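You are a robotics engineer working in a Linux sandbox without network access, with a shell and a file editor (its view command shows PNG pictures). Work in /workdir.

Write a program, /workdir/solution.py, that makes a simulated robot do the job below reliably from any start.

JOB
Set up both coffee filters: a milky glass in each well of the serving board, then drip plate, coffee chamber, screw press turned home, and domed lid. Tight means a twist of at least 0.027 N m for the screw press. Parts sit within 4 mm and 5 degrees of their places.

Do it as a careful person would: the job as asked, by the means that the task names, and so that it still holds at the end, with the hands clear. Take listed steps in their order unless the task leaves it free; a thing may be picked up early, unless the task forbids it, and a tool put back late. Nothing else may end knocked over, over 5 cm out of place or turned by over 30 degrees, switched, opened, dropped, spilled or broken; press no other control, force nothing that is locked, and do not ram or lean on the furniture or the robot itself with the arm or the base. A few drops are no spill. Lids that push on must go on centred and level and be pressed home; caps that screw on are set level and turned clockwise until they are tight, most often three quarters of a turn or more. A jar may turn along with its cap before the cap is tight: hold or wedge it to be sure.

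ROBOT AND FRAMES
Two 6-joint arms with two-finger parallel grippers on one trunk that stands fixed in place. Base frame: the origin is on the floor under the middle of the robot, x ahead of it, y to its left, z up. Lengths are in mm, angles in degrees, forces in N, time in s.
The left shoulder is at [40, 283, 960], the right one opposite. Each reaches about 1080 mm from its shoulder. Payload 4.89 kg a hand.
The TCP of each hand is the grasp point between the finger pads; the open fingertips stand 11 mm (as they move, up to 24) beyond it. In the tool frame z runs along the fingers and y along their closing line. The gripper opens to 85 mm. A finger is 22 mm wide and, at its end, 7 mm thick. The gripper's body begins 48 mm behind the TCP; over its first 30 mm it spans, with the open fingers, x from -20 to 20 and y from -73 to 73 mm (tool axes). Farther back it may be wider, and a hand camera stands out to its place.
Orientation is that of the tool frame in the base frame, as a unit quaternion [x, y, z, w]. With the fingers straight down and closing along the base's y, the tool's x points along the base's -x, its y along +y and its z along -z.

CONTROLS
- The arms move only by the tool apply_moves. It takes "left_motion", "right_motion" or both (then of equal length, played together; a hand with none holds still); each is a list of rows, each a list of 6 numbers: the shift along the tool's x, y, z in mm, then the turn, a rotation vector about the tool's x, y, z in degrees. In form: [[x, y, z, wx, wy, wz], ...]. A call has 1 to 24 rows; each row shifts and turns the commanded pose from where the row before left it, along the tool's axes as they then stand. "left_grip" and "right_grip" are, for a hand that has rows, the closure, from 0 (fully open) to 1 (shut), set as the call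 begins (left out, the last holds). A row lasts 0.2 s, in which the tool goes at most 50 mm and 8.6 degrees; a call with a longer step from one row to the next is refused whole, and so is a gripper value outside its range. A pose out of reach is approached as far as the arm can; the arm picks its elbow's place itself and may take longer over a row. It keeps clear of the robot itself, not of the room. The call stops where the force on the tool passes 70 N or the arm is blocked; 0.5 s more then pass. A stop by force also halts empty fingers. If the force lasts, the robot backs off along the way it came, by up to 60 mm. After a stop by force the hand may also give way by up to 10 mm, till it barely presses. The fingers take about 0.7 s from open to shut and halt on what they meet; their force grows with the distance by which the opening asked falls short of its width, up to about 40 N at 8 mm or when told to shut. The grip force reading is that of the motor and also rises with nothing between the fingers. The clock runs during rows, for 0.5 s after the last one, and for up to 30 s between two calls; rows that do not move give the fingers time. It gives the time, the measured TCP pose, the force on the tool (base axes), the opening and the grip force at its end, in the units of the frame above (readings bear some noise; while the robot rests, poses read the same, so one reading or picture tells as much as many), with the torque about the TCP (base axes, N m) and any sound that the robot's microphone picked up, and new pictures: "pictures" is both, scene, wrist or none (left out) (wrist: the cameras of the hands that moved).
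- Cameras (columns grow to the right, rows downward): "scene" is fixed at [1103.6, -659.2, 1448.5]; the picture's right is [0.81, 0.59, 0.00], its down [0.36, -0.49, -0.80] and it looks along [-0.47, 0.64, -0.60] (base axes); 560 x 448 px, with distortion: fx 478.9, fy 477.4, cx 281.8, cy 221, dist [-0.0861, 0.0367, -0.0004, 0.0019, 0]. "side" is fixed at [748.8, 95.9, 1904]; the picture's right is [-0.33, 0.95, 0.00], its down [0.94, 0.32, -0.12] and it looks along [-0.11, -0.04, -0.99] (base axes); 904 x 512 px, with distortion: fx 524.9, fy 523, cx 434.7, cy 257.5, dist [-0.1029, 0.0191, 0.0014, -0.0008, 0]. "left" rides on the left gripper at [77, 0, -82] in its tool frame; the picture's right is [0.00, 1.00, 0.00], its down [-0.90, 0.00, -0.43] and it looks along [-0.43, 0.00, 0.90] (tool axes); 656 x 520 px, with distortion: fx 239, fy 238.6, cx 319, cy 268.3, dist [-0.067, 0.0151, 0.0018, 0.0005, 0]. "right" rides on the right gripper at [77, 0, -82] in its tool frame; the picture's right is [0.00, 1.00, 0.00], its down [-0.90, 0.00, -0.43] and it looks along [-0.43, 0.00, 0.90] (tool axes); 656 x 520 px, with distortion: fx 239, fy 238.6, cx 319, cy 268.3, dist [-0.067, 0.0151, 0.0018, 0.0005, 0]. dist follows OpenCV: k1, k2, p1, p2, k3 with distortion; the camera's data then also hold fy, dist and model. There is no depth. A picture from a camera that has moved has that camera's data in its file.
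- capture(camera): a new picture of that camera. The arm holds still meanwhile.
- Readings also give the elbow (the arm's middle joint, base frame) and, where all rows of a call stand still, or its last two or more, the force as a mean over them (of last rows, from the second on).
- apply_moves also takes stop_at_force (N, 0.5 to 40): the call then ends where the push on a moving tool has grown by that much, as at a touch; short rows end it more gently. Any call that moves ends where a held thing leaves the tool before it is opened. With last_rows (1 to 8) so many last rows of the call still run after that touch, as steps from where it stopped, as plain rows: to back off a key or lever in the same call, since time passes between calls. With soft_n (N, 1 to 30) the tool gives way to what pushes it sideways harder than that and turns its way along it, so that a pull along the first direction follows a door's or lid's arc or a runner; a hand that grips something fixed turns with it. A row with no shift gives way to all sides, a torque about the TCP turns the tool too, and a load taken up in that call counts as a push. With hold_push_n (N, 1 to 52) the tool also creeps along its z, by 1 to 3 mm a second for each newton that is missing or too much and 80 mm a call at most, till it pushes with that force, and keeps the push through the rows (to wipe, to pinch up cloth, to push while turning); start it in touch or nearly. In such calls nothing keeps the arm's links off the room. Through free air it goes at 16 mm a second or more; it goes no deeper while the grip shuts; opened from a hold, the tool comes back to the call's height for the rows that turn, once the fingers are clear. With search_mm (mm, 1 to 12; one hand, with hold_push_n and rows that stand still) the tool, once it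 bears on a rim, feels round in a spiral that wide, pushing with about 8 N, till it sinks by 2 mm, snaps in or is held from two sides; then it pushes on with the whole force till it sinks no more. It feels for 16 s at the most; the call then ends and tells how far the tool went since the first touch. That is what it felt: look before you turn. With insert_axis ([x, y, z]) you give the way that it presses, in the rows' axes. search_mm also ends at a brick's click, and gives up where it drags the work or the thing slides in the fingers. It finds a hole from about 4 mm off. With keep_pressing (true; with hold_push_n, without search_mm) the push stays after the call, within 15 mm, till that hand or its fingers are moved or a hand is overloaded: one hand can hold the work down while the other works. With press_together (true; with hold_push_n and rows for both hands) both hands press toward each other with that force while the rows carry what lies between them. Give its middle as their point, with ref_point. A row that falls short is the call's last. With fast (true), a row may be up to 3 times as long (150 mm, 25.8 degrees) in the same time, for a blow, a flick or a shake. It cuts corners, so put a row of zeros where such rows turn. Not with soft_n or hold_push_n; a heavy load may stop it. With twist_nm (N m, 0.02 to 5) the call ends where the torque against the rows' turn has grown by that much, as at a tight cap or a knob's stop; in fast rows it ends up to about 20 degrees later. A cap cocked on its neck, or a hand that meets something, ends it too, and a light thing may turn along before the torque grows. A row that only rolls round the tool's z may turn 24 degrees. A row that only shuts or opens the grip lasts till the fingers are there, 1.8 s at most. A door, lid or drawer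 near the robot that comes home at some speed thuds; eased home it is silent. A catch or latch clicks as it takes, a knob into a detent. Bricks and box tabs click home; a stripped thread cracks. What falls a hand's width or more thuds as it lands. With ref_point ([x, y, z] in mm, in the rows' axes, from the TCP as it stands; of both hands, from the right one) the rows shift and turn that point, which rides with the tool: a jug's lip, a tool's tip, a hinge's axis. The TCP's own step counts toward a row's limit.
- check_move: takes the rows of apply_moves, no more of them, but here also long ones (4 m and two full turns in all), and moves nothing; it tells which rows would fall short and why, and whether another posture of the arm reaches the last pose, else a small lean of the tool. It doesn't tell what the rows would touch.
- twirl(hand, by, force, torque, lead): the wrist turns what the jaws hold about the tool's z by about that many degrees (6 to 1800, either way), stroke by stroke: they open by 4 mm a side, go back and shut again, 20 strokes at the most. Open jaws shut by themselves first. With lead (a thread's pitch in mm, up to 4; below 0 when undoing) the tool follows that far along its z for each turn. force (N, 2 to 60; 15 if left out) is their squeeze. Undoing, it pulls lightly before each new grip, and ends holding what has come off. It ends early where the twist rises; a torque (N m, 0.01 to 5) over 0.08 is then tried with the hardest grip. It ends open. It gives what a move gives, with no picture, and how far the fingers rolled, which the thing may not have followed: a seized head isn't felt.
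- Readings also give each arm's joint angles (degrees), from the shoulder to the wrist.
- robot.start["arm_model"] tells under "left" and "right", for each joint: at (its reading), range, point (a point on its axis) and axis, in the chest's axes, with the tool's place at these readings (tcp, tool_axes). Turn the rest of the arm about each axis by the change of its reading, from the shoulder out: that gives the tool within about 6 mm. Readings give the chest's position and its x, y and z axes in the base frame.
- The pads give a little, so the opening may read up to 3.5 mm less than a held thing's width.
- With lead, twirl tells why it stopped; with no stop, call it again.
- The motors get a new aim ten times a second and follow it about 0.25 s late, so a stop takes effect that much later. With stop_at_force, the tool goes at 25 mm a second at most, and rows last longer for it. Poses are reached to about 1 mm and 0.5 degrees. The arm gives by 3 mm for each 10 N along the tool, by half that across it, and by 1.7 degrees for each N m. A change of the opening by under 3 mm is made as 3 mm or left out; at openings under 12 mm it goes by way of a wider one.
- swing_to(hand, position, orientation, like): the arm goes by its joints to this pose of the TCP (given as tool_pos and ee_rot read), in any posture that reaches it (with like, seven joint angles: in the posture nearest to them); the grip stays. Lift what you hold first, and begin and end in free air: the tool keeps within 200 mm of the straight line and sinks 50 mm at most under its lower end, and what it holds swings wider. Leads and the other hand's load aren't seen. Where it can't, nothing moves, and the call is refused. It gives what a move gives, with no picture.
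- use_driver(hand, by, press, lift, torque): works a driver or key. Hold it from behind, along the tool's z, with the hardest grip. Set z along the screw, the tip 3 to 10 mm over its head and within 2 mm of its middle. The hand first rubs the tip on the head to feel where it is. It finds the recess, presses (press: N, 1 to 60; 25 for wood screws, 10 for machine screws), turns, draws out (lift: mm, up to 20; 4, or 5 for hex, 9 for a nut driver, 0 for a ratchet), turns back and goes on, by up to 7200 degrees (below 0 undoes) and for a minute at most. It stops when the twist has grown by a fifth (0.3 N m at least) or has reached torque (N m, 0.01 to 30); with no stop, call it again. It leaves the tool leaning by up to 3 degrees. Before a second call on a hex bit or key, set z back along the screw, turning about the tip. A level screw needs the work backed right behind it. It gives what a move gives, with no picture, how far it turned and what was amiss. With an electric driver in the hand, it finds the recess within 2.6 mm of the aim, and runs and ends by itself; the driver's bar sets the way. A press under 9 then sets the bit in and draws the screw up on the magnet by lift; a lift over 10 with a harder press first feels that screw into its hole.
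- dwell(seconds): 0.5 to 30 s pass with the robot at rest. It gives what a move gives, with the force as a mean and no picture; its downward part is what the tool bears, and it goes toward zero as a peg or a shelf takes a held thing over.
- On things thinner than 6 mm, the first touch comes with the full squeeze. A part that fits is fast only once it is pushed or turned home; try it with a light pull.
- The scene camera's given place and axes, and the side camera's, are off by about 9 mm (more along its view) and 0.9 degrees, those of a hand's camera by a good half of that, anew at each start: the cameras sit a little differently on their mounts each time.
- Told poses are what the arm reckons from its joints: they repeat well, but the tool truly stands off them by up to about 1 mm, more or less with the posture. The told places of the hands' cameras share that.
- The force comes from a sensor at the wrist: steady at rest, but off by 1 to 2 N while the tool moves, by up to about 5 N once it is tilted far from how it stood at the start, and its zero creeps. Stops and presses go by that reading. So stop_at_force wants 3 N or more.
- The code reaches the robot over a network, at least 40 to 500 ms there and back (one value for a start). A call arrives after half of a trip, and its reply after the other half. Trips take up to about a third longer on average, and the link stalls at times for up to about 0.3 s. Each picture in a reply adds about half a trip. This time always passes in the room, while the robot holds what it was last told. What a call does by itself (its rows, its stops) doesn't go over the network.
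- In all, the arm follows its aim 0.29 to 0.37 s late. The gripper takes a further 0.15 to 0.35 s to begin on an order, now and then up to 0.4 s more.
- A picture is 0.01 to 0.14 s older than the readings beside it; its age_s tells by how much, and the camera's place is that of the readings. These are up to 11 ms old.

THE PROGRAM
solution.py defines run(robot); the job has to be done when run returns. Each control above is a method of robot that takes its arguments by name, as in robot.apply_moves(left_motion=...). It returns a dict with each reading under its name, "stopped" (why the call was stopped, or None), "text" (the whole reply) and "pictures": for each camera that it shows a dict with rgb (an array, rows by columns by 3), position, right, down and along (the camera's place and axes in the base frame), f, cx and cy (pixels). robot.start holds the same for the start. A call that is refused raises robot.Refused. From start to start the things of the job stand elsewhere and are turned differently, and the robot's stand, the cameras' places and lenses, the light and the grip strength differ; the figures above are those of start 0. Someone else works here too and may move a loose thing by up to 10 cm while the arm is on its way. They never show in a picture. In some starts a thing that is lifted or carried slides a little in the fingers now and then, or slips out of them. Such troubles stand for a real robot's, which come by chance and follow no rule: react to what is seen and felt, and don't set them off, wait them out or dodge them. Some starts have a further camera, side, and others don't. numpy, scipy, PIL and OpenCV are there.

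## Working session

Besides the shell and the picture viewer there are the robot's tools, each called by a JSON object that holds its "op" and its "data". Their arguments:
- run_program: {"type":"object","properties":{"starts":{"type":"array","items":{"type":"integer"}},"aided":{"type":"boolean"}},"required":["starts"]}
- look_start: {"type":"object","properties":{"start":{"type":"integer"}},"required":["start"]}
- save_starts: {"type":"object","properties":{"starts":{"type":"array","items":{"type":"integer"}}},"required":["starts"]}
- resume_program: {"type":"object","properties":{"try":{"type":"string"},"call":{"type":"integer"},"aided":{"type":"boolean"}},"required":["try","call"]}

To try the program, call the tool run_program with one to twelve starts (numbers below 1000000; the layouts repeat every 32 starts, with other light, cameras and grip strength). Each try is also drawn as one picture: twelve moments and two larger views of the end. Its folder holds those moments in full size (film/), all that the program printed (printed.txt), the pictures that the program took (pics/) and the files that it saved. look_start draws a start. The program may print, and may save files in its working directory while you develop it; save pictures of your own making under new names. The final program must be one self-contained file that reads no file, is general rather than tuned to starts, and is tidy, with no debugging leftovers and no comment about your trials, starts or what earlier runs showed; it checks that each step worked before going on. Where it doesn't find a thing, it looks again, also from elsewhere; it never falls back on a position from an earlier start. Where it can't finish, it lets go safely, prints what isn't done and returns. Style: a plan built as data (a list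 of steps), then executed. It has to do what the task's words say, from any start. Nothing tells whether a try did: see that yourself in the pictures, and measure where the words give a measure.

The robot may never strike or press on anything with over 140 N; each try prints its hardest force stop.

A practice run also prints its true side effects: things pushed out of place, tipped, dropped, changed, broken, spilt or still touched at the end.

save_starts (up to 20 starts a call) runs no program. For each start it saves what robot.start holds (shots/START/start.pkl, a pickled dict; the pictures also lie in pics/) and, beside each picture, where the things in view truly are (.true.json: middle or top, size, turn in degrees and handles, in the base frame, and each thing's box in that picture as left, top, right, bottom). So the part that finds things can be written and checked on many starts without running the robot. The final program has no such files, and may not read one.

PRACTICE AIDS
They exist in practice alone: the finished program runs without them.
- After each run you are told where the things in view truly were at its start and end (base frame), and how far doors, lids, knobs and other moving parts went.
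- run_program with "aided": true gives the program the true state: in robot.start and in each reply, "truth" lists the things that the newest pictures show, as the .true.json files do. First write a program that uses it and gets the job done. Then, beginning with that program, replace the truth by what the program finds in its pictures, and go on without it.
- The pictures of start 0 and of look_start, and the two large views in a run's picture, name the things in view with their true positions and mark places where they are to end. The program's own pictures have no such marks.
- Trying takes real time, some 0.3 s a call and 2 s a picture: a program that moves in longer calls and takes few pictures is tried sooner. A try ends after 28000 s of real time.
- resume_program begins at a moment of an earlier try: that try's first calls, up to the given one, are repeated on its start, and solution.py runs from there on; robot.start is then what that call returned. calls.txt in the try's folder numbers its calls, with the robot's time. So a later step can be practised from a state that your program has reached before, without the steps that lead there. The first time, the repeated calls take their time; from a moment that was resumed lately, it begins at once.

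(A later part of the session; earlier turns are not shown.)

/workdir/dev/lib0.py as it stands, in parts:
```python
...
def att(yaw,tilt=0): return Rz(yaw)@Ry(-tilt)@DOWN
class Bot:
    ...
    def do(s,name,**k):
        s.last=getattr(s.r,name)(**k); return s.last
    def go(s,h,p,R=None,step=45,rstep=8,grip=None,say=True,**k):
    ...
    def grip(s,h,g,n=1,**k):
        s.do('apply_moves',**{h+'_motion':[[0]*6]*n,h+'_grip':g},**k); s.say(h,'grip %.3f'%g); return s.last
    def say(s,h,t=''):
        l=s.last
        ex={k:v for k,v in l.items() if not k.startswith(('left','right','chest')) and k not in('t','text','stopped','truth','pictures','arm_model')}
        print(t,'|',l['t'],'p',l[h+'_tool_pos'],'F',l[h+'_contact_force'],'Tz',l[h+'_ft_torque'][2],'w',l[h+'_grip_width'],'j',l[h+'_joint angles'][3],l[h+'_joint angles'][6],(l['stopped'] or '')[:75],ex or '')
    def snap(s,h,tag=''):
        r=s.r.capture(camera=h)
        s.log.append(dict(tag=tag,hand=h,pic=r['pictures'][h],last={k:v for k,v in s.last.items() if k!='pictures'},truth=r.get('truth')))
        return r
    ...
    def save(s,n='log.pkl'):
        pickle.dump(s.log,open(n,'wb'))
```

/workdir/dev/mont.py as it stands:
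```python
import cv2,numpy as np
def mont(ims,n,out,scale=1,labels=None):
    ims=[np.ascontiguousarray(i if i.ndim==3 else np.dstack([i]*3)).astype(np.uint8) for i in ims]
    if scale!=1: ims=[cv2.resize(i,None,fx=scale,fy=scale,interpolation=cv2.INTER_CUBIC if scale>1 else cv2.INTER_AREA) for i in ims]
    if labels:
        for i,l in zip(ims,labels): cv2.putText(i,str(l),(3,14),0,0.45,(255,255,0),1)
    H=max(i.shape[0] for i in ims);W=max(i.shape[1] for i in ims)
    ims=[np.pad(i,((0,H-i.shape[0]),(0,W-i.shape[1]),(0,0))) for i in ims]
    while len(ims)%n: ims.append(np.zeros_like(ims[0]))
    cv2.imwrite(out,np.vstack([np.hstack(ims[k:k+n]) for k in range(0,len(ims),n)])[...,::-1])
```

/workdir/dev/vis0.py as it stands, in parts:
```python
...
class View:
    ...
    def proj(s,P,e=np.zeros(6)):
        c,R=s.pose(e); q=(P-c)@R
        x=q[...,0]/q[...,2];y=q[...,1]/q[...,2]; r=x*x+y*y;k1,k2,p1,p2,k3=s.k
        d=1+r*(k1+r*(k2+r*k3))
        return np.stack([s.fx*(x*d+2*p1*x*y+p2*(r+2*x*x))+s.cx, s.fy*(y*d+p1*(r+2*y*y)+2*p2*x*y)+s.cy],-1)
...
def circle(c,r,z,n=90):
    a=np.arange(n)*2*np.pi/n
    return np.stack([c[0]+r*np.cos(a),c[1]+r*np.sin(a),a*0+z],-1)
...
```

```bash
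cd /workdir; d=$(ls -d runs/* | tail -1); echo $d; cut -c1-230 $d/printed.txt | head -28; tail -3 $d/calls.txt
```

```text
runs/005_start0
   TRUTH [['milky glass', [706.0, -139.0, 842.0], [62.0, 62.0, 85.0], -57.0, 0, [800.0, 885.0]]]
   TRUTH [['milky glass', [706.0, -139.0, 842.0], [62.0, 62.0, 85.0], -57.0, 0, [800.0, 885.0]]]
go [ 706. -139.  875.] | 9.0 p [705.9, -139.1, 874.6] F [-0.1, 0.1, 0.6] Tz 0.0 w 85.1 j 83.0 12.6  
grip 1.000 | 11.2 p [706.0, -138.9, 874.8] F [-0.1, 0.1, 0.7] Tz 0.0 w 61.2 j 83.0 12.6  
go [855 -68 975] | 14.8 p [854.5, -68.5, 975.1] F [-0.4, 0.0, -1.1] Tz -0.02 w 61.2 j 22.8 15.0  
   TRUTH [['milky glass', [854.0, -68.0, 943.0], [62.0, 62.0, 85.0], -57.0, 0, [900.0, 985.0]]]
go [855 -68 898] | 16.6 p [855.2, -68.3, 898.3] F [0.2, -0.2, -1.3] Tz 0.01 w 61.2 j 34.7 15.0  
go [855 -68 858] | 19.4 p [855.2, -68.4, 882.7] F [-0.2, 0.2, 1.2] Tz 0.0 w 61.2 j 36.0 15.0 stopped in row 10 (right hand): the force on the tool changed by as much as {'stopped in row 10 (right hand)': "the force on the tool cha
   TRUTH [['milky glass', [855.0, -68.0, 851.0], [62.0, 62.0, 85.0], -57.0, 0, [808.0, 893.0]]]
grip 0.000 | 21.7 p [855.1, -68.4, 882.7] F [0.0, -0.2, 0.9] Tz 0.0 w 85.1 j 36.0 15.1  
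   TRUTH [['milky glass', [855.0, -68.0, 850.0], [62.0, 62.0, 85.0], -57.0, 0, [808.0, 893.0]]]
   TRUTH [['drip plate', [834.0, -310.0, 809.0], [79.0, 79.0, 19.0], 38.0, 0, [800.0, 819.0]]]
   TRUTH [['drip plate', [834.0, -310.0, 809.0], [79.0, 79.0, 19.0], 38.0, 0, [800.0, 819.0]]]
go [ 834. -310.  817.] | 35.0 p [833.8, -309.4, 816.3] F [-0.2, 0.1, 0.5] Tz 0.0 w 85.1 j 68.1 -1.7  
grip 1.000 | 37.1 p [833.8, -309.3, 816.7] F [-0.3, 0.1, 0.5] Tz -0.01 w 78.1 j 68.1 -1.7  
go [855 -68 932] | 41.6 p [854.3, -67.5, 931.6] F [0.1, 0.0, 0.1] Tz 0.0 w 78.1 j 30.5 15.1  
   TRUTH [['drip plate', [855.0, -68.0, 925.0], [79.0, 79.0, 19.0], 37.0, 0, [915.0, 934.0]]]
go [855 -68 920] | 43.1 p [854.6, -67.7, 920.4] F [0.2, 0.0, 0.1] Tz -0.01 w 78.1 j 32.0 15.1  
go [855 -68 880] | 46.0 p [854.7, -67.3, 903.8] F [-0.4, 0.1, 1.3] Tz 0.01 w 78.1 j 34.0 15.1 stopped in row 11 (right hand): the force on the tool changed by as much as {'stopped in row 11 (right hand)': "the force on the tool ch
   TRUTH [['drip plate', [855.0, -67.0, 897.0], [79.0, 79.0, 19.0], 37.0, 0, [887.0, 906.0]]]
grip 0.000 | 48.0 p [854.7, -67.3, 903.8] F [-0.1, 0.4, 0.5] Tz 0.01 w 85.1 j 34.0 15.1  
   TRUTH [['drip plate', [855.0, -67.0, 896.0], [79.0, 79.0, 19.0], 37.0, 0, [887.0, 906.0]]]
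   TRUTH [['coffee chamber', [704.0, -320.0, 830.0], [60.0, 60.0, 60.0], -93.0, 0, [800.0, 860.0]]]
   TRUTH [['coffee chamber', [704.0, -320.0, 830.0], [60.0, 60.0, 60.0], -93.0, 0, [800.0, 860.0]]]
go [ 704. -320.  855.] | 60.2 p [704.5, -320.1, 853.8] F [0.1, -0.2, 0.4] Tz -0.01 w 85.1 j 94.4 -3.0  
grip 1.000 | 62.4 p [704.6, -320.1, 854.1] F [0.0, -0.4, 0.3] Tz 0.0 w 60.5 j 94.5 -3.0  
go [855 -68 990] | 67.7 p [855.6, -67.9, 990.3] F [0.0, 0.2, -0.6] Tz 0.02 w 60.5 j 18.2 15.1  
   TRUTH [['coffee chamber', [855.0, -68.0, 966.0], [60.0, 60.0, 60.0], -93.0, 0, [936.0, 996.0]]]
76 99.2 s apply_moves
77 99.3 s capture
78 99.6 s capture
```

```bash
cd /workdir && python3 - <<'E'
s=open('dev/lib0.py').read()
s=s.replace("not k.startswith(('left','right','chest'))","not k.startswith(('left','right','chest','stopped in'))")
s+='''
    def stack(s,W,cam='right'):
        T=[t for t in s.r.capture(camera=cam)['truth'] if np.hypot(t['centre'][0]-W[0],t['centre'][1]-W[1])<30]
        print('   ST',' '.join('%s%s y%d t%s'%(t['name'].split()[-1],[int(x) for x in t['centre'][:2]+t['foot_top_z'][:1]],t['yaw'],t['tilt']) for t in T))
'''
open('dev/lib0.py','w').write(s)
E
cat > dev/e4.py <<'E'
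def run(robot):
    b=Bot(robot)
    h='right'
    W=(855,-68)
    for i in range(4):
        b.do('apply_moves',right_motion=[[0,0,0,0,0,12]]*3,hold_push_n=3); b.say(h,'turn'); 
        if i==0: print(b.last['text'])
        b.stack(W)
    for i in range(3):
        b.do('twirl',hand=h,by=360,force=15,torque=0.04,lead=2); b.say(h,'twirl'); print([l for l in b.last['text'].split('\n') if not l.startswith(('left','right_','chest'))])
        b.stack(W)
E
cat dev/lib0.py dev/e4.py > solution.py
```

```text
(no output)
```

{"op": "resume_program", "data": {"try": "005_start0", "call": 76, "aided": true}}

```text
start 0: the program ran to its end; ended at 202 s after 14 calls; force stops 0; side effects: none; picture: runs/006_start0/film.png
truly, at the start (base frame, mm): milky glass middle [752.0, 178.0, 842.0], turned -2.0 degrees; drip plate middle [885.0, 375.0, 809.0], turned 99.0 degrees; coffee chamber middle [722.0, 335.0, 830.0], turned -16.0 degrees; domed lid middle [899.0, 199.0, 818.0], turned 177.0 degrees; milky glass middle [715.0, -110.0, 842.0], turned -57.0 degrees; drip plate middle [834.0, -310.0, 809.0], turned 38.0 degrees; coffee chamber middle [704.0, -320.0, 830.0], turned -93.0 degrees; domed lid middle [709.0, -213.0, 818.0], turned 77.0 degrees; screw press middle [740.0, -4.0, 823.0], turned 11.0 degrees; screw press middle [753.0, 88.0, 823.0], turned 11.0 degrees; serving board middle [855.0, -10.0, 809.0], turned -90.0 degrees
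truly, at the end (base frame, mm): milky glass middle [752.0, 178.0, 842.0], turned -2.0 degrees; drip plate middle [885.0, 375.0, 809.0], turned 99.0 degrees; coffee chamber middle [722.0, 335.0, 830.0], turned -16.0 degrees; domed lid middle [899.0, 199.0, 818.0], turned 177.0 degrees; milky glass middle [855.0, -68.0, 850.0], turned -58.0 degrees; drip plate middle [853.0, -68.0, 896.0], turned 9.0 degrees; coffee chamber middle [853.0, -67.0, 925.0], turned 44.0 degrees; domed lid middle [709.0, -213.0, 818.0], turned 77.0 degrees; screw press middle [853.0, -67.0, 943.0], turned -133.0 degrees; screw press middle [753.0, 88.0, 823.0], turned 11.0 degrees; serving board middle [855.0, -10.0, 809.0], turned -90.0 degrees; mixing bowl middle [1050.0, -80.0, 827.0], turned -90.0 degrees; lime half middle [1009.0, 110.0, 820.0], turned -90.0 degrees; lime half middle [1040.0, 77.0, 821.0], turned 0.0 degrees; utensil drawer middle [853.0, -30.0, 689.0], slid to 0.0 (shut 0.0, open 315.0); pork piece middle [1022.0, -260.0, 824.0], turned -90.0 degrees
truly, parts that move: utensil drawer slides from 0 (shut) to 315 (open) mm: 0 at the start, 0 to 0 on the way, 0 at the end
turn | 100.5 p [854.5, -68.1, 976.4] F [0.6, 0.1, 3.0] Tz 0.04 w 16.1 j 23.0 51.3  
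t: 100.5
left_tool_pos: [581.1, 207.3, 1056.6]
left_ee_rot: [0.001, 1.0, 0.0, 0.0]
left_contact_force: [-0.4, -0.1, 0.0]
left_ft_torque: [0.01, -0.04, 0.0]
left_grip_width: 85.1
left_grip_force: 0.0
left_joint angles: [8.4, 8.6, 0.0, 93.4, 102.0, 90.0, 8.4]
left_elbow: [121.9, 404.0, 1379.9]
right_tool_pos: [854.5, -68.1, 976.4]
right_ee_rot: [0.311, 0.95, 0.002, 0.0]
right_contact_force: [0.6, 0.1, 3.0]
right_ft_torque: [0.04, 0.05, 0.04]
right_grip_width: 16.1
right_grip_force: 40.1
right_joint angles: [15.0, 60.2, 0.0, 23.0, 83.3, 89.8, 51.3]
right_elbow: [414.1, -318.0, 1171.0]
right joints allow a turn about the tool's z of: [120.0, -220.0]
chest position: [-0.0, -0.2, 959.8]
chest axes: [[1.0, 0.0, 0.0001], [0.0, 1.0, 0.0], [-0.0001, 0.0, 1.0]]
   ST glass[855, -68, 808] y-57 t0 plate[854, -67, 887] y37 t0 chamber[855, -68, 895] y-94 t0 press[855, -68, 921] y-25 t0
turn | 102.3 p [854.6, -67.9, 976.3] F [-0.1, 0.0, 3.1] Tz 0.01 w 16.1 j 23.2 87.1  
   ST glass[855, -68, 808] y-57 t0 plate[854, -67, 887] y37 t0 chamber[855, -68, 895] y-94 t0 press[855, -68, 921] y-61 t0
turn | 104.0 p [854.7, -67.9, 976.3] F [-0.1, 0.2, 2.9] Tz -0.01 w 16.1 j 22.8 123.2  
   ST glass[855, -68, 808] y-57 t0 plate[854, -67, 887] y36 t0 chamber[855, -68, 895] y-94 t0 press[855, -68, 921] y-97 t0
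turn | 105.7 p [854.6, -68.0, 976.2] F [0.0, 0.5, 2.4] Tz 0.01 w 16.1 j 23.5 159.0  
   ST glass[855, -68, 808] y-57 t0 plate[854, -67, 887] y36 t0 chamber[855, -68, 895] y-94 t0 press[855, -68, 921] y-133 t0
twirl | 142.9 p [852.9, -67.5, 976.0] F [0.0, 0.0, 0.3] Tz 0.0 w 24.9 j 22.4 -21.2  {'fingers rolled': 360.0, 'strokes': 4}
['t: 142.9', 'fingers rolled: 360.0', 'strokes: 4']
   ST glass[855, -68, 808] y-57 t0 plate[853, -67, 887] y30 t0 chamber[853, -67, 895] y-137 t0 press[853, -67, 920] y-133 t0
twirl | 172.4 p [853.3, -67.9, 975.9] F [-0.3, 0.4, -0.1] Tz 0.01 w 24.9 j 22.0 -21.1  {'fingers rolled': 360.0, 'strokes': 4}
['t: 172.4', 'fingers rolled: 360.0', 'strokes: 4']
   ST glass[855, -68, 808] y-58 t0 plate[854, -68, 887] y18 t0 chamber[853, -68, 895] y166 t0 press[853, -68, 920] y-133 t0
twirl | 201.3 p [853.8, -67.4, 975.8] F [-0.1, 0.5, 0.1] Tz 0.01 w 24.9 j 19.1 -20.7  {'fingers rolled': 360.0, 'strokes': 4}
['t: 201.3', 'fingers rolled: 360.0', 'strokes: 4']
   ST glass[855, -68, 808] y-58 t0 plate[853, -68, 887] y9 t0 chamber[853, -67, 895] y44 t0 press[853, -67, 919] y-133 t0
```

```bash
cd /workdir; d=$(ls -d runs/* | tail -1); echo $d; cut -c1-430 $d/printed.txt | grep -v "^left\|^right_\|^chest" | head -28
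```

```text
runs/006_start0
turn | 100.5 p [854.5, -68.1, 976.4] F [0.6, 0.1, 3.0] Tz 0.04 w 16.1 j 23.0 51.3  
t: 100.5
right joints allow a turn about the tool's z of: [120.0, -220.0]
   ST glass[855, -68, 808] y-57 t0 plate[854, -67, 887] y37 t0 chamber[855, -68, 895] y-94 t0 press[855, -68, 921] y-25 t0
turn | 102.3 p [854.6, -67.9, 976.3] F [-0.1, 0.0, 3.1] Tz 0.01 w 16.1 j 23.2 87.1  
   ST glass[855, -68, 808] y-57 t0 plate[854, -67, 887] y37 t0 chamber[855, -68, 895] y-94 t0 press[855, -68, 921] y-61 t0
turn | 104.0 p [854.7, -67.9, 976.3] F [-0.1, 0.2, 2.9] Tz -0.01 w 16.1 j 22.8 123.2  
   ST glass[855, -68, 808] y-57 t0 plate[854, -67, 887] y36 t0 chamber[855, -68, 895] y-94 t0 press[855, -68, 921] y-97 t0
turn | 105.7 p [854.6, -68.0, 976.2] F [0.0, 0.5, 2.4] Tz 0.01 w 16.1 j 23.5 159.0  
   ST glass[855, -68, 808] y-57 t0 plate[854, -67, 887] y36 t0 chamber[855, -68, 895] y-94 t0 press[855, -68, 921] y-133 t0
twirl | 142.9 p [852.9, -67.5, 976.0] F [0.0, 0.0, 0.3] Tz 0.0 w 24.9 j 22.4 -21.2  {'fingers rolled': 360.0, 'strokes': 4}
['t: 142.9', 'fingers rolled: 360.0', 'strokes: 4']
   ST glass[855, -68, 808] y-57 t0 plate[853, -67, 887] y30 t0 chamber[853, -67, 895] y-137 t0 press[853, -67, 920] y-133 t0
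twirl | 172.4 p [853.3, -67.9, 975.9] F [-0.3, 0.4, -0.1] Tz 0.01 w 24.9 j 22.0 -21.1  {'fingers rolled': 360.0, 'strokes': 4}
['t: 172.4', 'fingers rolled: 360.0', 'strokes: 4']
   ST glass[855, -68, 808] y-58 t0 plate[854, -68, 887] y18 t0 chamber[853, -68, 895] y166 t0 press[853, -68, 920] y-133 t0
twirl | 201.3 p [853.8, -67.4, 975.8] F [-0.1, 0.5, 0.1] Tz 0.01 w 24.9 j 19.1 -20.7  {'fingers rolled': 360.0, 'strokes': 4}
['t: 201.3', 'fingers rolled: 360.0', 'strokes: 4']
   ST glass[855, -68, 808] y-58 t0 plate[853, -68, 887] y9 t0 chamber[853, -67, 895] y44 t0 press[853, -67, 919] y-133 t0
```

```bash
cd /workdir && cat > dev/e4.py <<'E'
def run(robot):
    b=Bot(robot)
    h='right'
    W=(855,-68)
    def camz():
        p=b.snap(h)['pictures'][h]; return p['position'][2]
    for s in range(5):
        b.grip(h,0.7)
        j=b.last['right_joint angles'][6]
        n=int(np.ceil((j+160)/23))
        b.do('apply_moves',right_motion=[[0,0,0,0,0,-(j+160)/n]]*n)
        b.grip(h,1)
        for i in range(4):
            b.do('apply_moves',right_motion=[[0,0,0,0,0,16]]*5,hold_push_n=6,keep_pressing=True); 
            b.say(h,'turn'); print('   camz',camz(),end='')
            b.stack(W)
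    b.save()
E
cat dev/lib0.py dev/e4.py > solution.py
```

```text
(no output)
```

{"op": "resume_program", "data": {"try": "005_start0", "call": 76, "aided": true}}

```text
start 0: the program ran to its end; ended at 179 s after 75 calls; force stops 0; side effects: filter press is still touched; picture: runs/007_start0/film.png
truly, at the start (base frame, mm): milky glass middle [752.0, 178.0, 842.0], turned -2.0 degrees; drip plate middle [885.0, 375.0, 809.0], turned 99.0 degrees; coffee chamber middle [722.0, 335.0, 830.0], turned -16.0 degrees; domed lid middle [899.0, 199.0, 818.0], turned 177.0 degrees; milky glass middle [715.0, -110.0, 842.0], turned -57.0 degrees; drip plate middle [834.0, -310.0, 809.0], turned 38.0 degrees; coffee chamber middle [704.0, -320.0, 830.0], turned -93.0 degrees; domed lid middle [709.0, -213.0, 818.0], turned 77.0 degrees; screw press middle [740.0, -4.0, 823.0], turned 11.0 degrees; screw press middle [753.0, 88.0, 823.0], turned 11.0 degrees; serving board middle [855.0, -10.0, 809.0], turned -90.0 degrees
truly, at the end (base frame, mm): milky glass middle [752.0, 178.0, 842.0], turned -2.0 degrees; drip plate middle [885.0, 375.0, 809.0], turned 99.0 degrees; coffee chamber middle [722.0, 335.0, 830.0], turned -16.0 degrees; domed lid middle [899.0, 199.0, 818.0], turned 177.0 degrees; milky glass middle [855.0, -68.0, 850.0], turned -58.0 degrees; drip plate middle [855.0, -67.0, 896.0], turned 37.0 degrees; coffee chamber middle [854.0, -68.0, 925.0], turned 148.0 degrees; domed lid middle [709.0, -213.0, 818.0], turned 77.0 degrees; screw press middle [854.0, -68.0, 941.0], turned 95.0 degrees; screw press middle [753.0, 88.0, 823.0], turned 11.0 degrees; serving board middle [855.0, -10.0, 809.0], turned -90.0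 degrees; mixing bowl middle [1050.0, -80.0, 827.0], turned -90.0 degrees; utensil drawer middle [853.0, -30.0, 689.0], slid to 0.0 (shut 0.0, open 315.0); lime half middle [1009.0, 110.0, 820.0], turned -90.0 degrees; lime half middle [1040.0, 77.0, 821.0], turned 0.0 degrees; pork piece middle [1022.0, -260.0, 824.0], turned -90.0 degrees
truly, parts that move: utensil drawer slides from 0 (shut) to 315 (open) mm: 0 at the start, 0 to 0 on the way, 0 at the end
048.3   ST glass[855, -68, 808] y-58 t0 plate[854, -67, 887] y37 t0 chamber[855, -68, 895] y-95 t0 press[855, -68, 919] y-150 t0
turn | 145.4 p [854.8, -68.4, 967.2] F [-0.4, 0.6, 5.5] Tz 0.02 w 16.1 j 25.1 159.7  
   camz 1048.7   ST glass[855, -68, 808] y-58 t0 plate[854, -67, 887] y37 t0 chamber[855, -68, 895] y-95 t0 press[855, -68, 919] y130 t0
grip 0.700 | 147.2 p [855.1, -68.3, 963.7] F [0.1, 0.1, 0.0] Tz 0.01 w 25.3 j 25.5 159.7  
grip 1.000 | 152.2 p [855.1, -68.1, 964.1] F [0.3, 0.7, 0.2] Tz -0.03 w 16.1 j 25.1 -160.1  
turn | 154.1 p [854.9, -68.4, 963.9] F [-0.8, -0.3, 5.5] Tz 0.0 w 16.1 j 25.5 -79.9  
   camz 1044.7   ST glass[855, -68, 808] y-58 t0 plate[855, -67, 887] y37 t0 chamber[855, -68, 895] y-149 t0 press[855, -68, 919] y-4 t0
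turn | 156.4 p [854.9, -68.2, 963.7] F [-0.7, 0.7, 5.6] Tz -0.02 w 16.1 j 25.4 0.1  
   camz 1044.6   ST glass[855, -68, 808] y-58 t0 plate[855, -67, 887] y37 t0 chamber[856, -68, 895] y-150 t0 press[856, -68, 919] y-84 t0
turn | 158.8 p [854.6, -67.7, 963.5] F [0.5, 0.4, 5.6] Tz -0.01 w 16.1 j 25.7 80.0  
   camz 1044.6   ST glass[855, -68, 808] y-58 t0 plate[855, -67, 887] y37 t0 chamber[855, -68, 895] y-150 t0 press[855, -68, 919] y-164 t0
turn | 161.1 p [854.8, -68.0, 963.4] F [0.5, 0.9, 5.5] Tz -0.01 w 16.1 j 25.7 160.2  
   camz 1044.6   ST glass[855, -68, 808] y-58 t0 plate[855, -67, 887] y36 t0 chamber[855, -68, 895] y-151 t0 press[855, -68, 918] y116 t0
grip 0.700 | 163.2 p [854.8, -68.0, 959.5] F [-0.2, 0.3, 0.1] Tz -0.01 w 25.3 j 26.2 160.2  
grip 1.000 | 169.1 p [855.1, -67.7, 960.0] F [-0.2, 0.8, 0.4] Tz 0.02 w 16.1 j 25.2 -160.2  
turn | 170.9 p [854.4, -68.1, 959.6] F [0.7, 0.5, 7.8] Tz 0.0 w 16.1 j 26.7 -80.0  
   camz 1040.6   ST glass[855, -68, 808] y-58 t0 plate[855, -67, 887] y37 t0 chamber[855, -68, 895] y149 t0 press[855, -68, 918] y-25 t0
turn | 173.2 p [854.3, -67.8, 959.6] F [0.6, 0.6, 6.1] Tz 0.0 w 16.1 j 26.8 0.0  
   camz 1040.2   ST glass[855, -68, 808] y-58 t0 plate[855, -67, 887] y37 t0 chamber[855, -68, 895] y149 t0 press[855, -68, 918] y-105 t0
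turn | 175.6 p [854.3, -67.6, 959.4] F [0.7, 0.4, 5.8] Tz -0.01 w 16.1 j 26.5 80.1  
   camz 1040.3   ST glass[855, -68, 808] y-58 t0 plate[855, -67, 887] y37 t0 chamber[855, -68, 895] y148 t0 press[855, -68, 918] y175 t0
turn | 178.0 p [854.3, -67.9, 959.3] F [0.4, 0.6, 4.2] Tz 0.01 w 16.1 j 26.6 159.9  
   camz 1040.4   ST glass[855, -68, 808] y-58 t0 plate[855, -67, 887] y37 t0 chamber[854, -68, 895] y148 t0 press[854, -68, 918] y95 t0
```

```bash
cd /workdir; d=$(ls -d runs/* | tail -1); echo $d; cut -c1-430 $d/printed.txt | head -24
```

```text
runs/007_start0
grip 0.700 | 100.5 p [854.6, -68.0, 976.6] F [0.1, 0.1, 0.6] Tz 0.02 w 25.5 j 22.6 15.1  
grip 1.000 | 104.5 p [854.7, -68.2, 976.6] F [0.1, 0.0, 0.6] Tz 0.0 w 16.1 j 22.0 -160.2  
turn | 106.2 p [854.5, -68.0, 976.3] F [0.1, -0.1, 5.5] Tz 0.02 w 16.1 j 23.3 -80.2  
   camz 1057.1   ST glass[855, -68, 808] y-57 t0 plate[854, -67, 887] y37 t0 chamber[855, -68, 895] y-93 t0 press[855, -68, 921] y-69 t0
turn | 108.7 p [854.8, -68.3, 976.2] F [0.8, -0.1, 4.7] Tz 0.01 w 16.1 j 23.2 -0.3  
   camz 1056.7   ST glass[855, -68, 808] y-57 t0 plate[854, -67, 887] y37 t0 chamber[855, -68, 895] y-93 t0 press[855, -68, 921] y-149 t0
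turn | 111.0 p [854.7, -68.4, 976.0] F [0.6, 0.0, 5.2] Tz 0.01 w 16.1 j 22.9 80.0  
   camz 1057.0   ST glass[855, -68, 808] y-57 t0 plate[854, -67, 887] y37 t0 chamber[855, -68, 895] y-93 t0 press[855, -68, 921] y131 t0
turn | 113.4 p [854.5, -68.1, 975.8] F [0.3, 0.4, 5.5] Tz 0.01 w 16.1 j 23.1 160.0  
   camz 1056.9   ST glass[855, -68, 808] y-57 t0 plate[854, -67, 887] y37 t0 chamber[855, -68, 895] y-93 t0 press[855, -68, 920] y51 t0
grip 0.700 | 115.2 p [854.5, -68.1, 972.8] F [0.2, 0.2, 0.2] Tz 0.01 w 25.5 j 23.8 160.1  
grip 1.000 | 120.4 p [855.2, -68.0, 972.0] F [0.5, 0.1, 0.5] Tz -0.02 w 16.1 j 22.5 -160.2  
turn | 122.2 p [854.7, -68.4, 971.6] F [-0.2, -0.1, 6.6] Tz 0.01 w 16.1 j 23.6 -80.1  
   camz 1052.7   ST glass[855, -68, 808] y-57 t0 plate[854, -67, 887] y37 t0 chamber[855, -68, 895] y-94 t0 press[855, -68, 920] y-30 t0
turn | 124.6 p [854.9, -67.9, 971.5] F [-0.9, 0.1, 4.7] Tz 0.0 w 16.1 j 23.8 -0.2  
   camz 1052.3   ST glass[855, -68, 808] y-57 t0 plate[854, -67, 887] y37 t0 chamber[855, -68, 895] y-94 t0 press[855, -68, 920] y-109 t0
turn | 127.0 p [855.2, -67.5, 971.4] F [0.8, 0.0, 6.4] Tz 0.01 w 16.1 j 23.1 80.1  
   camz 1052.5   ST glass[855, -68, 808] y-57 t0 plate[854, -67, 887] y37 t0 chamber[855, -68, 895] y-94 t0 press[855, -68, 920] y170 t0
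turn | 129.3 p [855.0, -67.7, 971.2] F [0.6, 0.5, 7.1] Tz 0.01 w 16.1 j 24.1 159.9  
   camz 1052.7   ST glass[855, -68, 808] y-57 t0 plate[854, -67, 887] y37 t0 chamber[855, -68, 895] y-94 t0 press[855, -68, 920] y90 t0
grip 0.700 | 131.1 p [855.1, -67.8, 968.5] F [0.1, 0.4, 0.4] Tz 0.0 w 25.5 j 23.3 160.1  
grip 1.000 | 136.0 p [855.0, -67.7, 968.3] F [-0.2, 0.3, 0.2] Tz 0.02 w 16.1 j 24.6 -160.2  
turn | 138.3 p [855.2, -67.9, 968.0] F [-0.1, 0.8, 5.2] Tz 0.02 w 16.1 j 24.6 -79.9  
   camz 1048.7   ST glass[855, -68, 808] y-57 t0 plate[854, -67, 887] y37 t0 chamber[855, -68, 895] y-94 t0 press[855, -68, 920] y10 t0
```

```bash
cd /workdir && cat > dev/e4.py <<'E'
def run(robot):
    b=Bot(robot)
    h='right'
    W=(855,-68)
    z0=b.last['right_tool_pos'][2]-1
    for s in range(11):
        b.grip(h,0.7)
        j=b.last['right_joint angles'][6]
        n=int(np.ceil((j+165)/23))
        dz=b.last['right_tool_pos'][2]-(z0-0.5*s)
        b.do('apply_moves',right_motion=[[0,0,dz/n,0,0,-(j+165)/n]]*n)
        b.grip(h,1)
        b.do('apply_moves',right_motion=[[0,0,0,0,0,0]]*3,hold_push_n=8)
        for i in range(1 if s<4 else 3):
            b.do('apply_moves',right_motion=[[0,0,0,0,0,22]]*(15 if s<4 else 5),hold_push_n=8,**({'twist_nm':0.06} if s>=4 else {})); 
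            b.say(h,'turn %d'%s); 
            b.stack(W)
E
cat dev/lib0.py dev/e4.py > solution.py
```

```text
(no output)
```

{"op": "resume_program", "data": {"try": "005_start0", "call": 76, "aided": true}}

```text
start 0: the program ran to its end; ended at 242 s after 94 calls; force stops 0; side effects: filter press is still touched; picture: runs/008_start0/film.png
truly, at the start (base frame, mm): milky glass middle [752.0, 178.0, 842.0], turned -2.0 degrees; drip plate middle [885.0, 375.0, 809.0], turned 99.0 degrees; coffee chamber middle [722.0, 335.0, 830.0], turned -16.0 degrees; domed lid middle [899.0, 199.0, 818.0], turned 177.0 degrees; milky glass middle [715.0, -110.0, 842.0], turned -57.0 degrees; drip plate middle [834.0, -310.0, 809.0], turned 38.0 degrees; coffee chamber middle [704.0, -320.0, 830.0], turned -93.0 degrees; domed lid middle [709.0, -213.0, 818.0], turned 77.0 degrees; screw press middle [740.0, -4.0, 823.0], turned 11.0 degrees; screw press middle [753.0, 88.0, 823.0], turned 11.0 degrees; serving board middle [855.0, -10.0, 809.0], turned -90.0 degrees
truly, at the end (base frame, mm): milky glass middle [752.0, 178.0, 842.0], turned -2.0 degrees; drip plate middle [885.0, 375.0, 809.0], turned 99.0 degrees; coffee chamber middle [722.0, 335.0, 830.0], turned -16.0 degrees; domed lid middle [899.0, 199.0, 818.0], turned 177.0 degrees; milky glass middle [855.0, -69.0, 850.0], turned -60.0 degrees; drip plate middle [856.0, -70.0, 896.0], turned -109.0 degrees; coffee chamber middle [854.0, -71.0, 925.0], turned 108.0 degrees; domed lid middle [709.0, -213.0, 818.0], turned 77.0 degrees; screw press middle [854.0, -71.0, 940.0], turned -148.0 degrees; screw press middle [753.0, 88.0, 823.0], turned 11.0 degrees; serving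 board middle [855.0, -10.0, 809.0], turned -90.0 degrees; mixing bowl middle [1050.0, -80.0, 827.0], turned -90.0 degrees; lime half middle [1040.0, 77.0, 821.0], turned 0.0 degrees; lime half middle [1009.0, 110.0, 820.0], turned -90.0 degrees; utensil drawer middle [853.0, -30.0, 689.0], slid to 0.0 (shut 0.0, open 315.0); pork piece middle [1022.0, -260.0, 824.0], turned -90.0 degrees
truly, parts that move: utensil drawer slides from 0 (shut) to 315 (open) mm: 0 at the start, 0 to 0 on the way, 0 at the end
 ST glass[855, -68, 808] y-58 t0 plate[855, -69, 887] y117 t0 chamber[855, -69, 895] y-13 t0 press[855, -70, 917] y91 t0
turn 8 | 219.7 p [855.1, -69.9, 971.1] F [0.3, 0.7, 1.3] Tz 0.0 w 16.1 j 25.5 -95.6 stopped in row 3 (right hand): the torque grew by the amount asked; the com 
   ST glass[855, -68, 808] y-59 t0 plate[856, -69, 887] y100 t0 chamber[856, -70, 895] y-32 t0 press[855, -70, 917] y72 t0
grip 0.700 | 221.4 p [855.1, -69.9, 971.1] F [0.1, 0.5, 0.2] Tz -0.01 w 25.5 j 25.7 -95.8  
grip 1.000 | 224.4 p [855.2, -70.3, 970.6] F [0.3, 0.6, 0.0] Tz 0.0 w 16.1 j 25.8 -165.0  
turn 9 | 227.0 p [854.6, -70.2, 970.5] F [1.1, 0.6, 1.0] Tz -0.02 w 16.1 j 26.0 -149.5 stopped in row 3 (right hand): the torque grew by the amount asked; the com 
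   ST glass[855, -68, 808] y-59 t0 plate[855, -70, 887] y85 t0 chamber[855, -71, 895] y-48 t0 press[855, -71, 917] y56 t0
turn 9 | 228.8 p [855.2, -69.8, 970.7] F [0.7, 1.0, 1.7] Tz -0.04 w 16.1 j 25.9 -101.0 stopped in row 3 (right hand): the torque grew by the amount asked; the com 
   ST glass[855, -68, 808] y-59 t0 plate[856, -69, 887] y39 t0 chamber[856, -70, 895] y-96 t1 press[856, -70, 917] y8 t1
turn 9 | 230.4 p [854.4, -70.4, 970.6] F [0.6, 0.8, 1.1] Tz -0.02 w 16.1 j 25.6 -73.7 stopped in row 3 (right hand): the torque grew by the amount asked; the com 
   ST glass[855, -68, 808] y-59 t0 plate[855, -70, 887] y14 t0 chamber[855, -71, 895] y-123 t1 press[855, -71, 917] y-19 t1
grip 0.700 | 232.1 p [854.4, -70.4, 970.6] F [0.3, 0.6, 0.2] Tz -0.01 w 25.3 j 25.7 -73.9  
grip 1.000 | 235.3 p [854.7, -70.1, 970.7] F [0.6, 0.6, -0.3] Tz 0.01 w 16.1 j 25.4 -165.1  
turn 10 | 238.4 p [854.6, -69.7, 970.6] F [0.7, 0.7, 0.2] Tz -0.02 w 16.1 j 25.3 -113.7 stopped in row 3 (right hand): the torque grew by the amount asked; the com 
   ST glass[855, -68, 808] y-59 t0 plate[856, -70, 887] y-35 t0 chamber[855, -70, 895] y-173 t0 press[855, -70, 917] y-70 t0
turn 10 | 239.9 p [854.0, -70.0, 970.6] F [0.2, 1.0, 0.7] Tz -0.03 w 16.1 j 25.2 -83.3 stopped in row 3 (right hand): the torque grew by the amount asked; the com 
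   ST glass[855, -69, 808] y-59 t0 plate[856, -69, 887] y-63 t0 chamber[855, -70, 895] y156 t0 press[854, -70, 917] y-100 t0
turn 10 | 241.8 p [853.8, -70.4, 970.6] F [0.9, 0.8, 1.4] Tz -0.01 w 16.1 j 24.8 -34.5 stopped in row 3 (right hand): the torque grew by the amount asked; the com 
   ST glass[855, -69, 808] y-60 t0 plate[856, -70, 887] y-109 t0 chamber[854, -71, 895] y108 t0 press[854, -71, 917] y-148 t0
```

```bash
cd /workdir; d=$(ls -d runs/* | tail -1); echo $d; cut -c1-200 $d/printed.txt | grep -v ^grip | sed 's/glass[^p]*//' | head -36
```

```text
runs/008_start0
turn 0 | 109.9 p [854.3, -68.0, 974.4] F [-0.2, 0.5, 7.0] Tz 0.0 w 16.1 j 23.6 164.7  
   ST plate[854, -67, 887] y37 t0 chamber[855, -68, 895] y-93 t0 press[855, -68, 920] y41 t0
turn 1 | 122.7 p [854.6, -68.2, 969.6] F [0.6, 1.6, 7.9] Tz 0.0 w 16.1 j 24.8 164.9  
   ST plate[854, -67, 887] y37 t0 chamber[854, -68, 895] y-94 t0 press[854, -68, 920] y71 t0
turn 2 | 135.2 p [854.3, -68.2, 969.0] F [0.6, 0.2, 7.3] Tz 0.02 w 16.1 j 25.2 164.7  
   ST plate[854, -67, 887] y38 t0 chamber[855, -68, 895] y-4 t0 press[854, -68, 919] y-168 t0
turn 3 | 147.6 p [854.6, -68.0, 968.7] F [-1.1, -0.2, 7.5] Tz 0.0 w 16.1 j 24.0 165.2  
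   ST plate[854, -69, 887] y124 t0 chamber[855, -68, 895] y85 t0 press[855, -68, 918] y-49 t0
turn 4 | 158.8 p [854.6, -67.8, 968.8] F [0.4, 0.0, 7.3] Tz 0.02 w 16.1 j 24.6 -55.1  
   ST plate[854, -69, 887] y124 t0 chamber[855, -68, 895] y169 t0 press[855, -68, 918] y-74 t0
turn 4 | 161.4 p [854.4, -68.2, 968.6] F [0.3, 0.4, 9.4] Tz 0.0 w 16.1 j 25.1 54.8  
   ST plate[854, -69, 887] y124 t0 chamber[854, -68, 895] y169 t0 press[854, -68, 918] y176 t0
turn 4 | 164.1 p [854.3, -68.0, 968.3] F [0.5, 0.8, 7.3] Tz 0.01 w 16.1 j 24.6 165.1  
   ST plate[854, -69, 887] y124 t0 chamber[855, -68, 895] y169 t0 press[855, -68, 918] y66 t0
turn 5 | 174.6 p [854.8, -68.0, 968.0] F [0.2, 1.4, 7.3] Tz 0.0 w 16.5 j 24.6 -55.3  
   ST plate[856, -67, 887] y-67 t0 chamber[855, -68, 895] y-19 t0 press[855, -68, 917] y128 t0
turn 5 | 176.9 p [854.7, -67.9, 967.7] F [0.3, 0.4, 7.1] Tz 0.0 w 16.5 j 24.5 54.8  
   ST plate[856, -67, 887] y-67 t0 chamber[855, -68, 895] y-19 t0 press[855, -68, 917] y18 t0
turn 5 | 179.5 p [854.3, -68.2, 967.4] F [0.8, -0.2, 7.5] Tz 0.0 w 16.5 j 24.9 164.8  
   ST plate[856, -67, 887] y-67 t0 chamber[855, -68, 895] y-19 t0 press[855, -68, 917] y-92 t0
turn 6 | 191.1 p [854.7, -67.9, 967.6] F [-0.1, 0.6, 7.6] Tz -0.01 w 15.6 j 24.7 -55.0  
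   ST plate[855, -67, 887] y4 t0 chamber[855, -68, 895] y-123 t0 press[855, -68, 917] y55 t0
turn 6 | 193.6 p [854.5, -67.8, 967.6] F [0.2, 0.1, 1.2] Tz 0.0 w 15.6 j 25.1 11.5 stopped in row 4 (right hand): the torque grew by the amount asked; the com 
   ST plate[855, -67, 887] y9 t0 chamber[855, -68, 895] y-118 t0 press[855, -68, 917] y-12 t0
turn 6 | 195.4 p [854.5, -68.1, 967.6] F [-0.1, 0.6, 0.3] Tz 0.0 w 15.6 j 25.1 68.8 stopped in row 5 (right hand): the torque grew by the amount asked; the com 
   ST plate[855, -68, 887] y-46 t0 chamber[855, -68, 895] y-173 t0 press[854, -68, 917] y-69 t0
turn 7 | 204.3 p [854.7, -67.9, 971.4] F [-0.3, 0.2, 1.0] Tz -0.01 w 16.1 j 25.3 -119.8 stopped in row 4 (right hand): the torque grew by the amount asked; the com 
   ST plate[855, -68, 887] y-90 t0 chamber[855, -68, 895] y142 t0 press[855, -68, 917] y-114 t0
turn 7 | 206.1 p [854.4, -68.6, 971.8] F [0.4, 0.9, 0.9] Tz 0.0 w 16.1 j 25.2 -72.8 stopped in row 3 (right hand): the torque grew by the amount asked; the com 
   ST plate[855, -69, 887] y-137 t0 chamber[855, -69, 895] y95 t0 press[855, -69, 917] y-161 t0
turn 7 | 208.3 p [854.5, -69.3, 971.4] F [0.5, 0.9, 0.8] Tz 0.0 w 16.1 j 24.9 -15.2 stopped in row 4 (right hand): the torque grew by the amount asked; the com 
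   ST plate[855, -69, 887] y166 t0 chamber[855, -69, 895] y37 t0 press[855, -69, 917] y141 t0
turn 8 | 216.7 p [854.8, -69.2, 970.9] F [0.0, 0.4, 1.0] Tz -0.01 w 16.1 j 25.1 -140.9 stopped in row 3 (right hand): the torque grew by the amount asked; the com 
   ST plate[855, -70, 887] y142 t0 chamber[855, -69, 895] y13 t0 press[855, -69, 917] y117 t0
turn 8 | 218.2 p [854.4, -69.3, 971.1] F [0.6, 1.2, 1.3] Tz -0.02 w 16.1 j 25.8 -115.3 stopped in row 3 (right hand): the torque grew by the amount asked; the com 
   ST plate[855, -69, 887] y117 t0 chamber[855, -69, 895] y-13 t0 press[855, -70, 917] y91 t0
```

```bash
cd /workdir; d=runs/008_start0; cut -c1-100 $d/printed.txt | grep -v ST | head -14; sed -n 76,92p $d/calls.txt
```

```text
grip 0.700 | 100.5 p [854.6, -68.0, 976.6] F [0.1, 0.1, 0.6] Tz 0.02 w 25.5 j 22.6 15.1  
grip 1.000 | 104.5 p [854.7, -67.9, 975.6] F [0.3, 0.0, 0.5] Tz -0.01 w 16.1 j 21.9 -165.0  
turn 0 | 109.9 p [854.3, -68.0, 974.4] F [-0.2, 0.5, 7.0] Tz 0.0 w 16.1 j 23.6 164.7  
grip 0.700 | 111.8 p [854.3, -68.0, 974.6] F [0.1, 0.5, 0.2] Tz 0.0 w 25.5 j 23.6 164.9  
grip 1.000 | 117.2 p [854.8, -68.0, 970.5] F [0.1, -0.1, 0.1] Tz 0.01 w 16.1 j 23.5 -165.0  
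turn 1 | 122.7 p [854.6, -68.2, 969.6] F [0.6, 1.6, 7.9] Tz 0.0 w 16.1 j 24.8 164.9  
grip 0.700 | 124.6 p [854.5, -68.2, 969.7] F [0.2, 0.3, -0.2] Tz 0.0 w 25.3 j 24.6 165.0  
grip 1.000 | 129.7 p [855.3, -67.9, 969.9] F [0.0, 0.4, 0.5] Tz -0.03 w 16.1 j 23.2 -165.0  
turn 2 | 135.2 p [854.3, -68.2, 969.0] F [0.6, 0.2, 7.3] Tz 0.02 w 16.1 j 25.2 164.7  
grip 0.700 | 137.1 p [854.2, -68.1, 969.2] F [0.2, 0.1, 0.1] Tz 0.01 w 25.3 j 25.0 164.8  
grip 1.000 | 142.2 p [854.7, -68.0, 969.7] F [0.1, 0.8, 0.2] Tz 0.02 w 16.1 j 23.7 -164.8  
turn 3 | 147.6 p [854.6, -68.0, 968.7] F [-1.1, -0.2, 7.5] Tz 0.0 w 16.1 j 24.0 165.2  
grip 0.700 | 149.9 p [854.5, -68.1, 968.8] F [-0.1, 0.2, 0.2] Tz -0.01 w 25.3 j 24.3 165.2  
grip 1.000 | 155.1 p [854.8, -68.0, 969.3] F [-0.1, 0.3, 0.2] Tz -0.01 w 16.1 j 24.0 -165.1  
76 99.2 s apply_moves
77 100.5 s apply_moves
78 102.9 s apply_moves
79 104.5 s apply_moves
80 105.8 s apply_moves
81 109.9 s apply_moves
82 110.1 s capture
83 111.8 s apply_moves
84 115.6 s apply_moves
85 117.2 s apply_moves
86 118.6 s apply_moves
87 122.7 s apply_moves
88 122.9 s capture
89 124.6 s apply_moves
90 128.4 s apply_moves
91 129.7 s apply_moves
92 131.1 s apply_moves
```

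View /workdir/runs/008_start0/film.png

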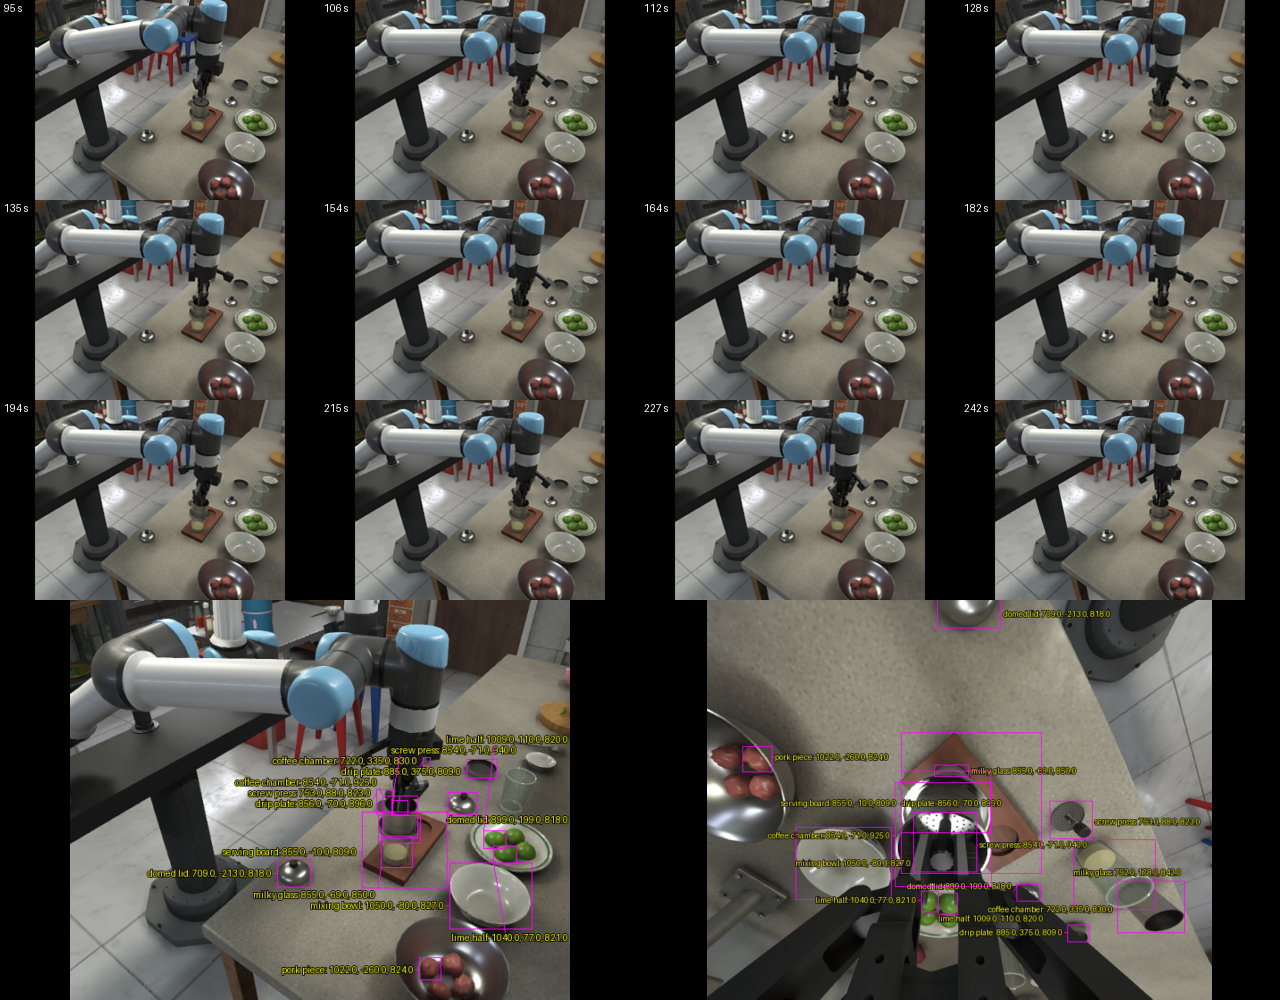

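```bash
cd /workdir && cat > dev/e5.py <<'E'
def run(robot):
    b=Bot(robot)
    h='right'
    Rl=np.array([[-1,0,0],[0,0,-1],[0,-1,0.]]).T
    Rl[:,1]=np.cross(Rl[:,2],Rl[:,0])
    b.grip('left',1)
    b.do('swing_to',hand='left',position=[677,140,1100],orientation=[float(x) for x in Rot.from_matrix(Rl).as_quat()])
    b.cmd['left']=None
    b.go('left',[677,120,1100],Rl)
    for yaw,gs in ((0,(0,)),(90,(0,0.3,0.7,1))):
        b.go(h,[600,-60,1060],att(yaw))
        for g in gs:
            b.grip(h,g,3); b.snap('left','y%d g%.1f'%(yaw,g)); b.snap('right','y%d g%.1f'%(yaw,g))
    b.save()
E
cat dev/lib0.py dev/e5.py > solution.py
```

```text
(no output)
```

{"op": "run_program", "data": {"starts": [2], "aided": true}}

```text
start 2: the program ran to its end; ended at 21 s after 20 calls; force stops 0; side effects: none; picture: runs/009_start2/film.png
truly, at the start (base frame, mm): milky glass middle [892.0, 227.0, 842.0], turned -102.0 degrees; drip plate middle [824.0, 347.0, 809.0], turned 61.0 degrees; coffee chamber middle [708.0, 349.0, 830.0], turned 28.0 degrees; domed lid middle [718.0, 133.0, 818.0], turned -56.0 degrees; milky glass middle [891.0, -202.0, 842.0], turned -100.0 degrees; drip plate middle [888.0, -325.0, 809.0], turned 170.0 degrees; coffee chamber middle [725.0, -310.0, 830.0], turned 151.0 degrees; domed lid middle [792.0, -175.0, 818.0], turned -162.0 degrees; screw press middle [712.0, -52.0, 823.0], turned -160.0 degrees; screw press middle [729.0, 31.0, 823.0], turned 96.0 degrees; serving board middle [855.0, -10.0, 809.0], turned -90.0 degrees
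truly, at the end (base frame, mm): milky glass middle [892.0, 227.0, 842.0], turned -102.0 degrees; drip plate middle [824.0, 347.0, 809.0], turned 61.0 degrees; coffee chamber middle [708.0, 349.0, 830.0], turned 28.0 degrees; domed lid middle [718.0, 133.0, 818.0], turned -56.0 degrees; milky glass middle [891.0, -202.0, 842.0], turned -100.0 degrees; drip plate middle [888.0, -325.0, 809.0], turned 170.0 degrees; coffee chamber middle [725.0, -310.0, 830.0], turned 151.0 degrees; domed lid middle [792.0, -175.0, 818.0], turned -162.0 degrees; screw press middle [712.0, -52.0, 823.0], turned -160.0 degrees; screw press middle [729.0, 31.0, 823.0], turned 96.0 degrees; serving board middle [855.0, -10.0, 809.0], turned -90.0 degrees; lime half middle [1009.0, 110.0, 820.0], turned -90.0 degrees; juice glass middle [1000.0, 265.0, 848.0], turned -90.0 degrees
grip 1.000 | 2.0 p [532.3, 175.1, 1143.3] F [0.1, 0.1, -0.4] Tz 0.01 w 0.0 j 86.8 12.8  
go [ 677  120 1100] | 6.0 p [677.2, 119.2, 1099.8] F [-0.2, -1.2, -0.3] Tz 0.08 w 0.0 j 74.4 -90.5  
go [ 600  -60 1060] | 7.7 p [599.6, -59.6, 1059.8] F [0.4, -0.2, 1.0] Tz -0.03 w 85.1 j 78.0 22.0  
grip 0.000 | 9.1 p [599.7, -60.0, 1059.9] F [0.6, -0.5, 0.8] Tz -0.02 w 85.1 j 78.1 21.9  
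go [ 600  -60 1060] | 12.7 p [599.8, -59.8, 1060.1] F [0.0, -0.6, -0.2] Tz 0.0 w 85.1 j 78.0 -68.3  
grip 0.000 | 14.0 p [599.8, -59.8, 1060.1] F [0.0, -0.4, -0.3] Tz -0.01 w 85.1 j 78.0 -68.2  
grip 0.300 | 16.2 p [599.8, -59.8, 1060.1] F [-0.3, -0.5, 0.0] Tz -0.01 w 59.2 j 78.0 -68.2  
grip 0.700 | 18.4 p [599.8, -59.8, 1060.1] F [0.2, -0.5, 0.0] Tz -0.01 w 25.3 j 78.0 -68.2  
grip 1.000 | 20.8 p [599.8, -59.8, 1060.1] F [-0.1, -0.5, 0.0] Tz -0.01 w 0.0 j 78.0 -68.2
```

```bash
cd /workdir; d=$(ls -d runs/* | tail -1); echo $d; python3 - $d <<'E'
import pickle,sys;sys.path.insert(0,'dev')
from vis0 import *
from mont import *
L=pickle.load(open(sys.argv[1]+'/log.pkl','rb'))
ims=[]
for l in L:
    if l['hand']!='left': continue
    v=View(l['pic']); p=np.array(l['last']['right_tool_pos'])
    sc=2.4
    X,Z=np.meshgrid(np.arange(-120,120,1/sc),np.arange(200,-40,-1/sc))
    uv=v.proj(np.stack([p[0]+X,X*0+p[1],p[2]+Z],-1)).astype(np.float32)
    im=cv2.remap(v.rgb,uv[...,0],uv[...,1],cv2.INTER_CUBIC); im=(255*(im/255.)**0.55).astype(np.uint8)
    for a in range(-120,201,20):
        for c in range(-120,201,20):
            cv2.circle(im,(int((a+120)*sc),int((200-c)*sc)),2 if a and c else 3,(255,0,0) if a and c else (0,255,0),-1)
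    ims.append(im)
mont(ims,3,'v/a.png',1,[l['tag'] for l in L if l['hand']=='left'])
E
```

```text
runs/009_start2
```

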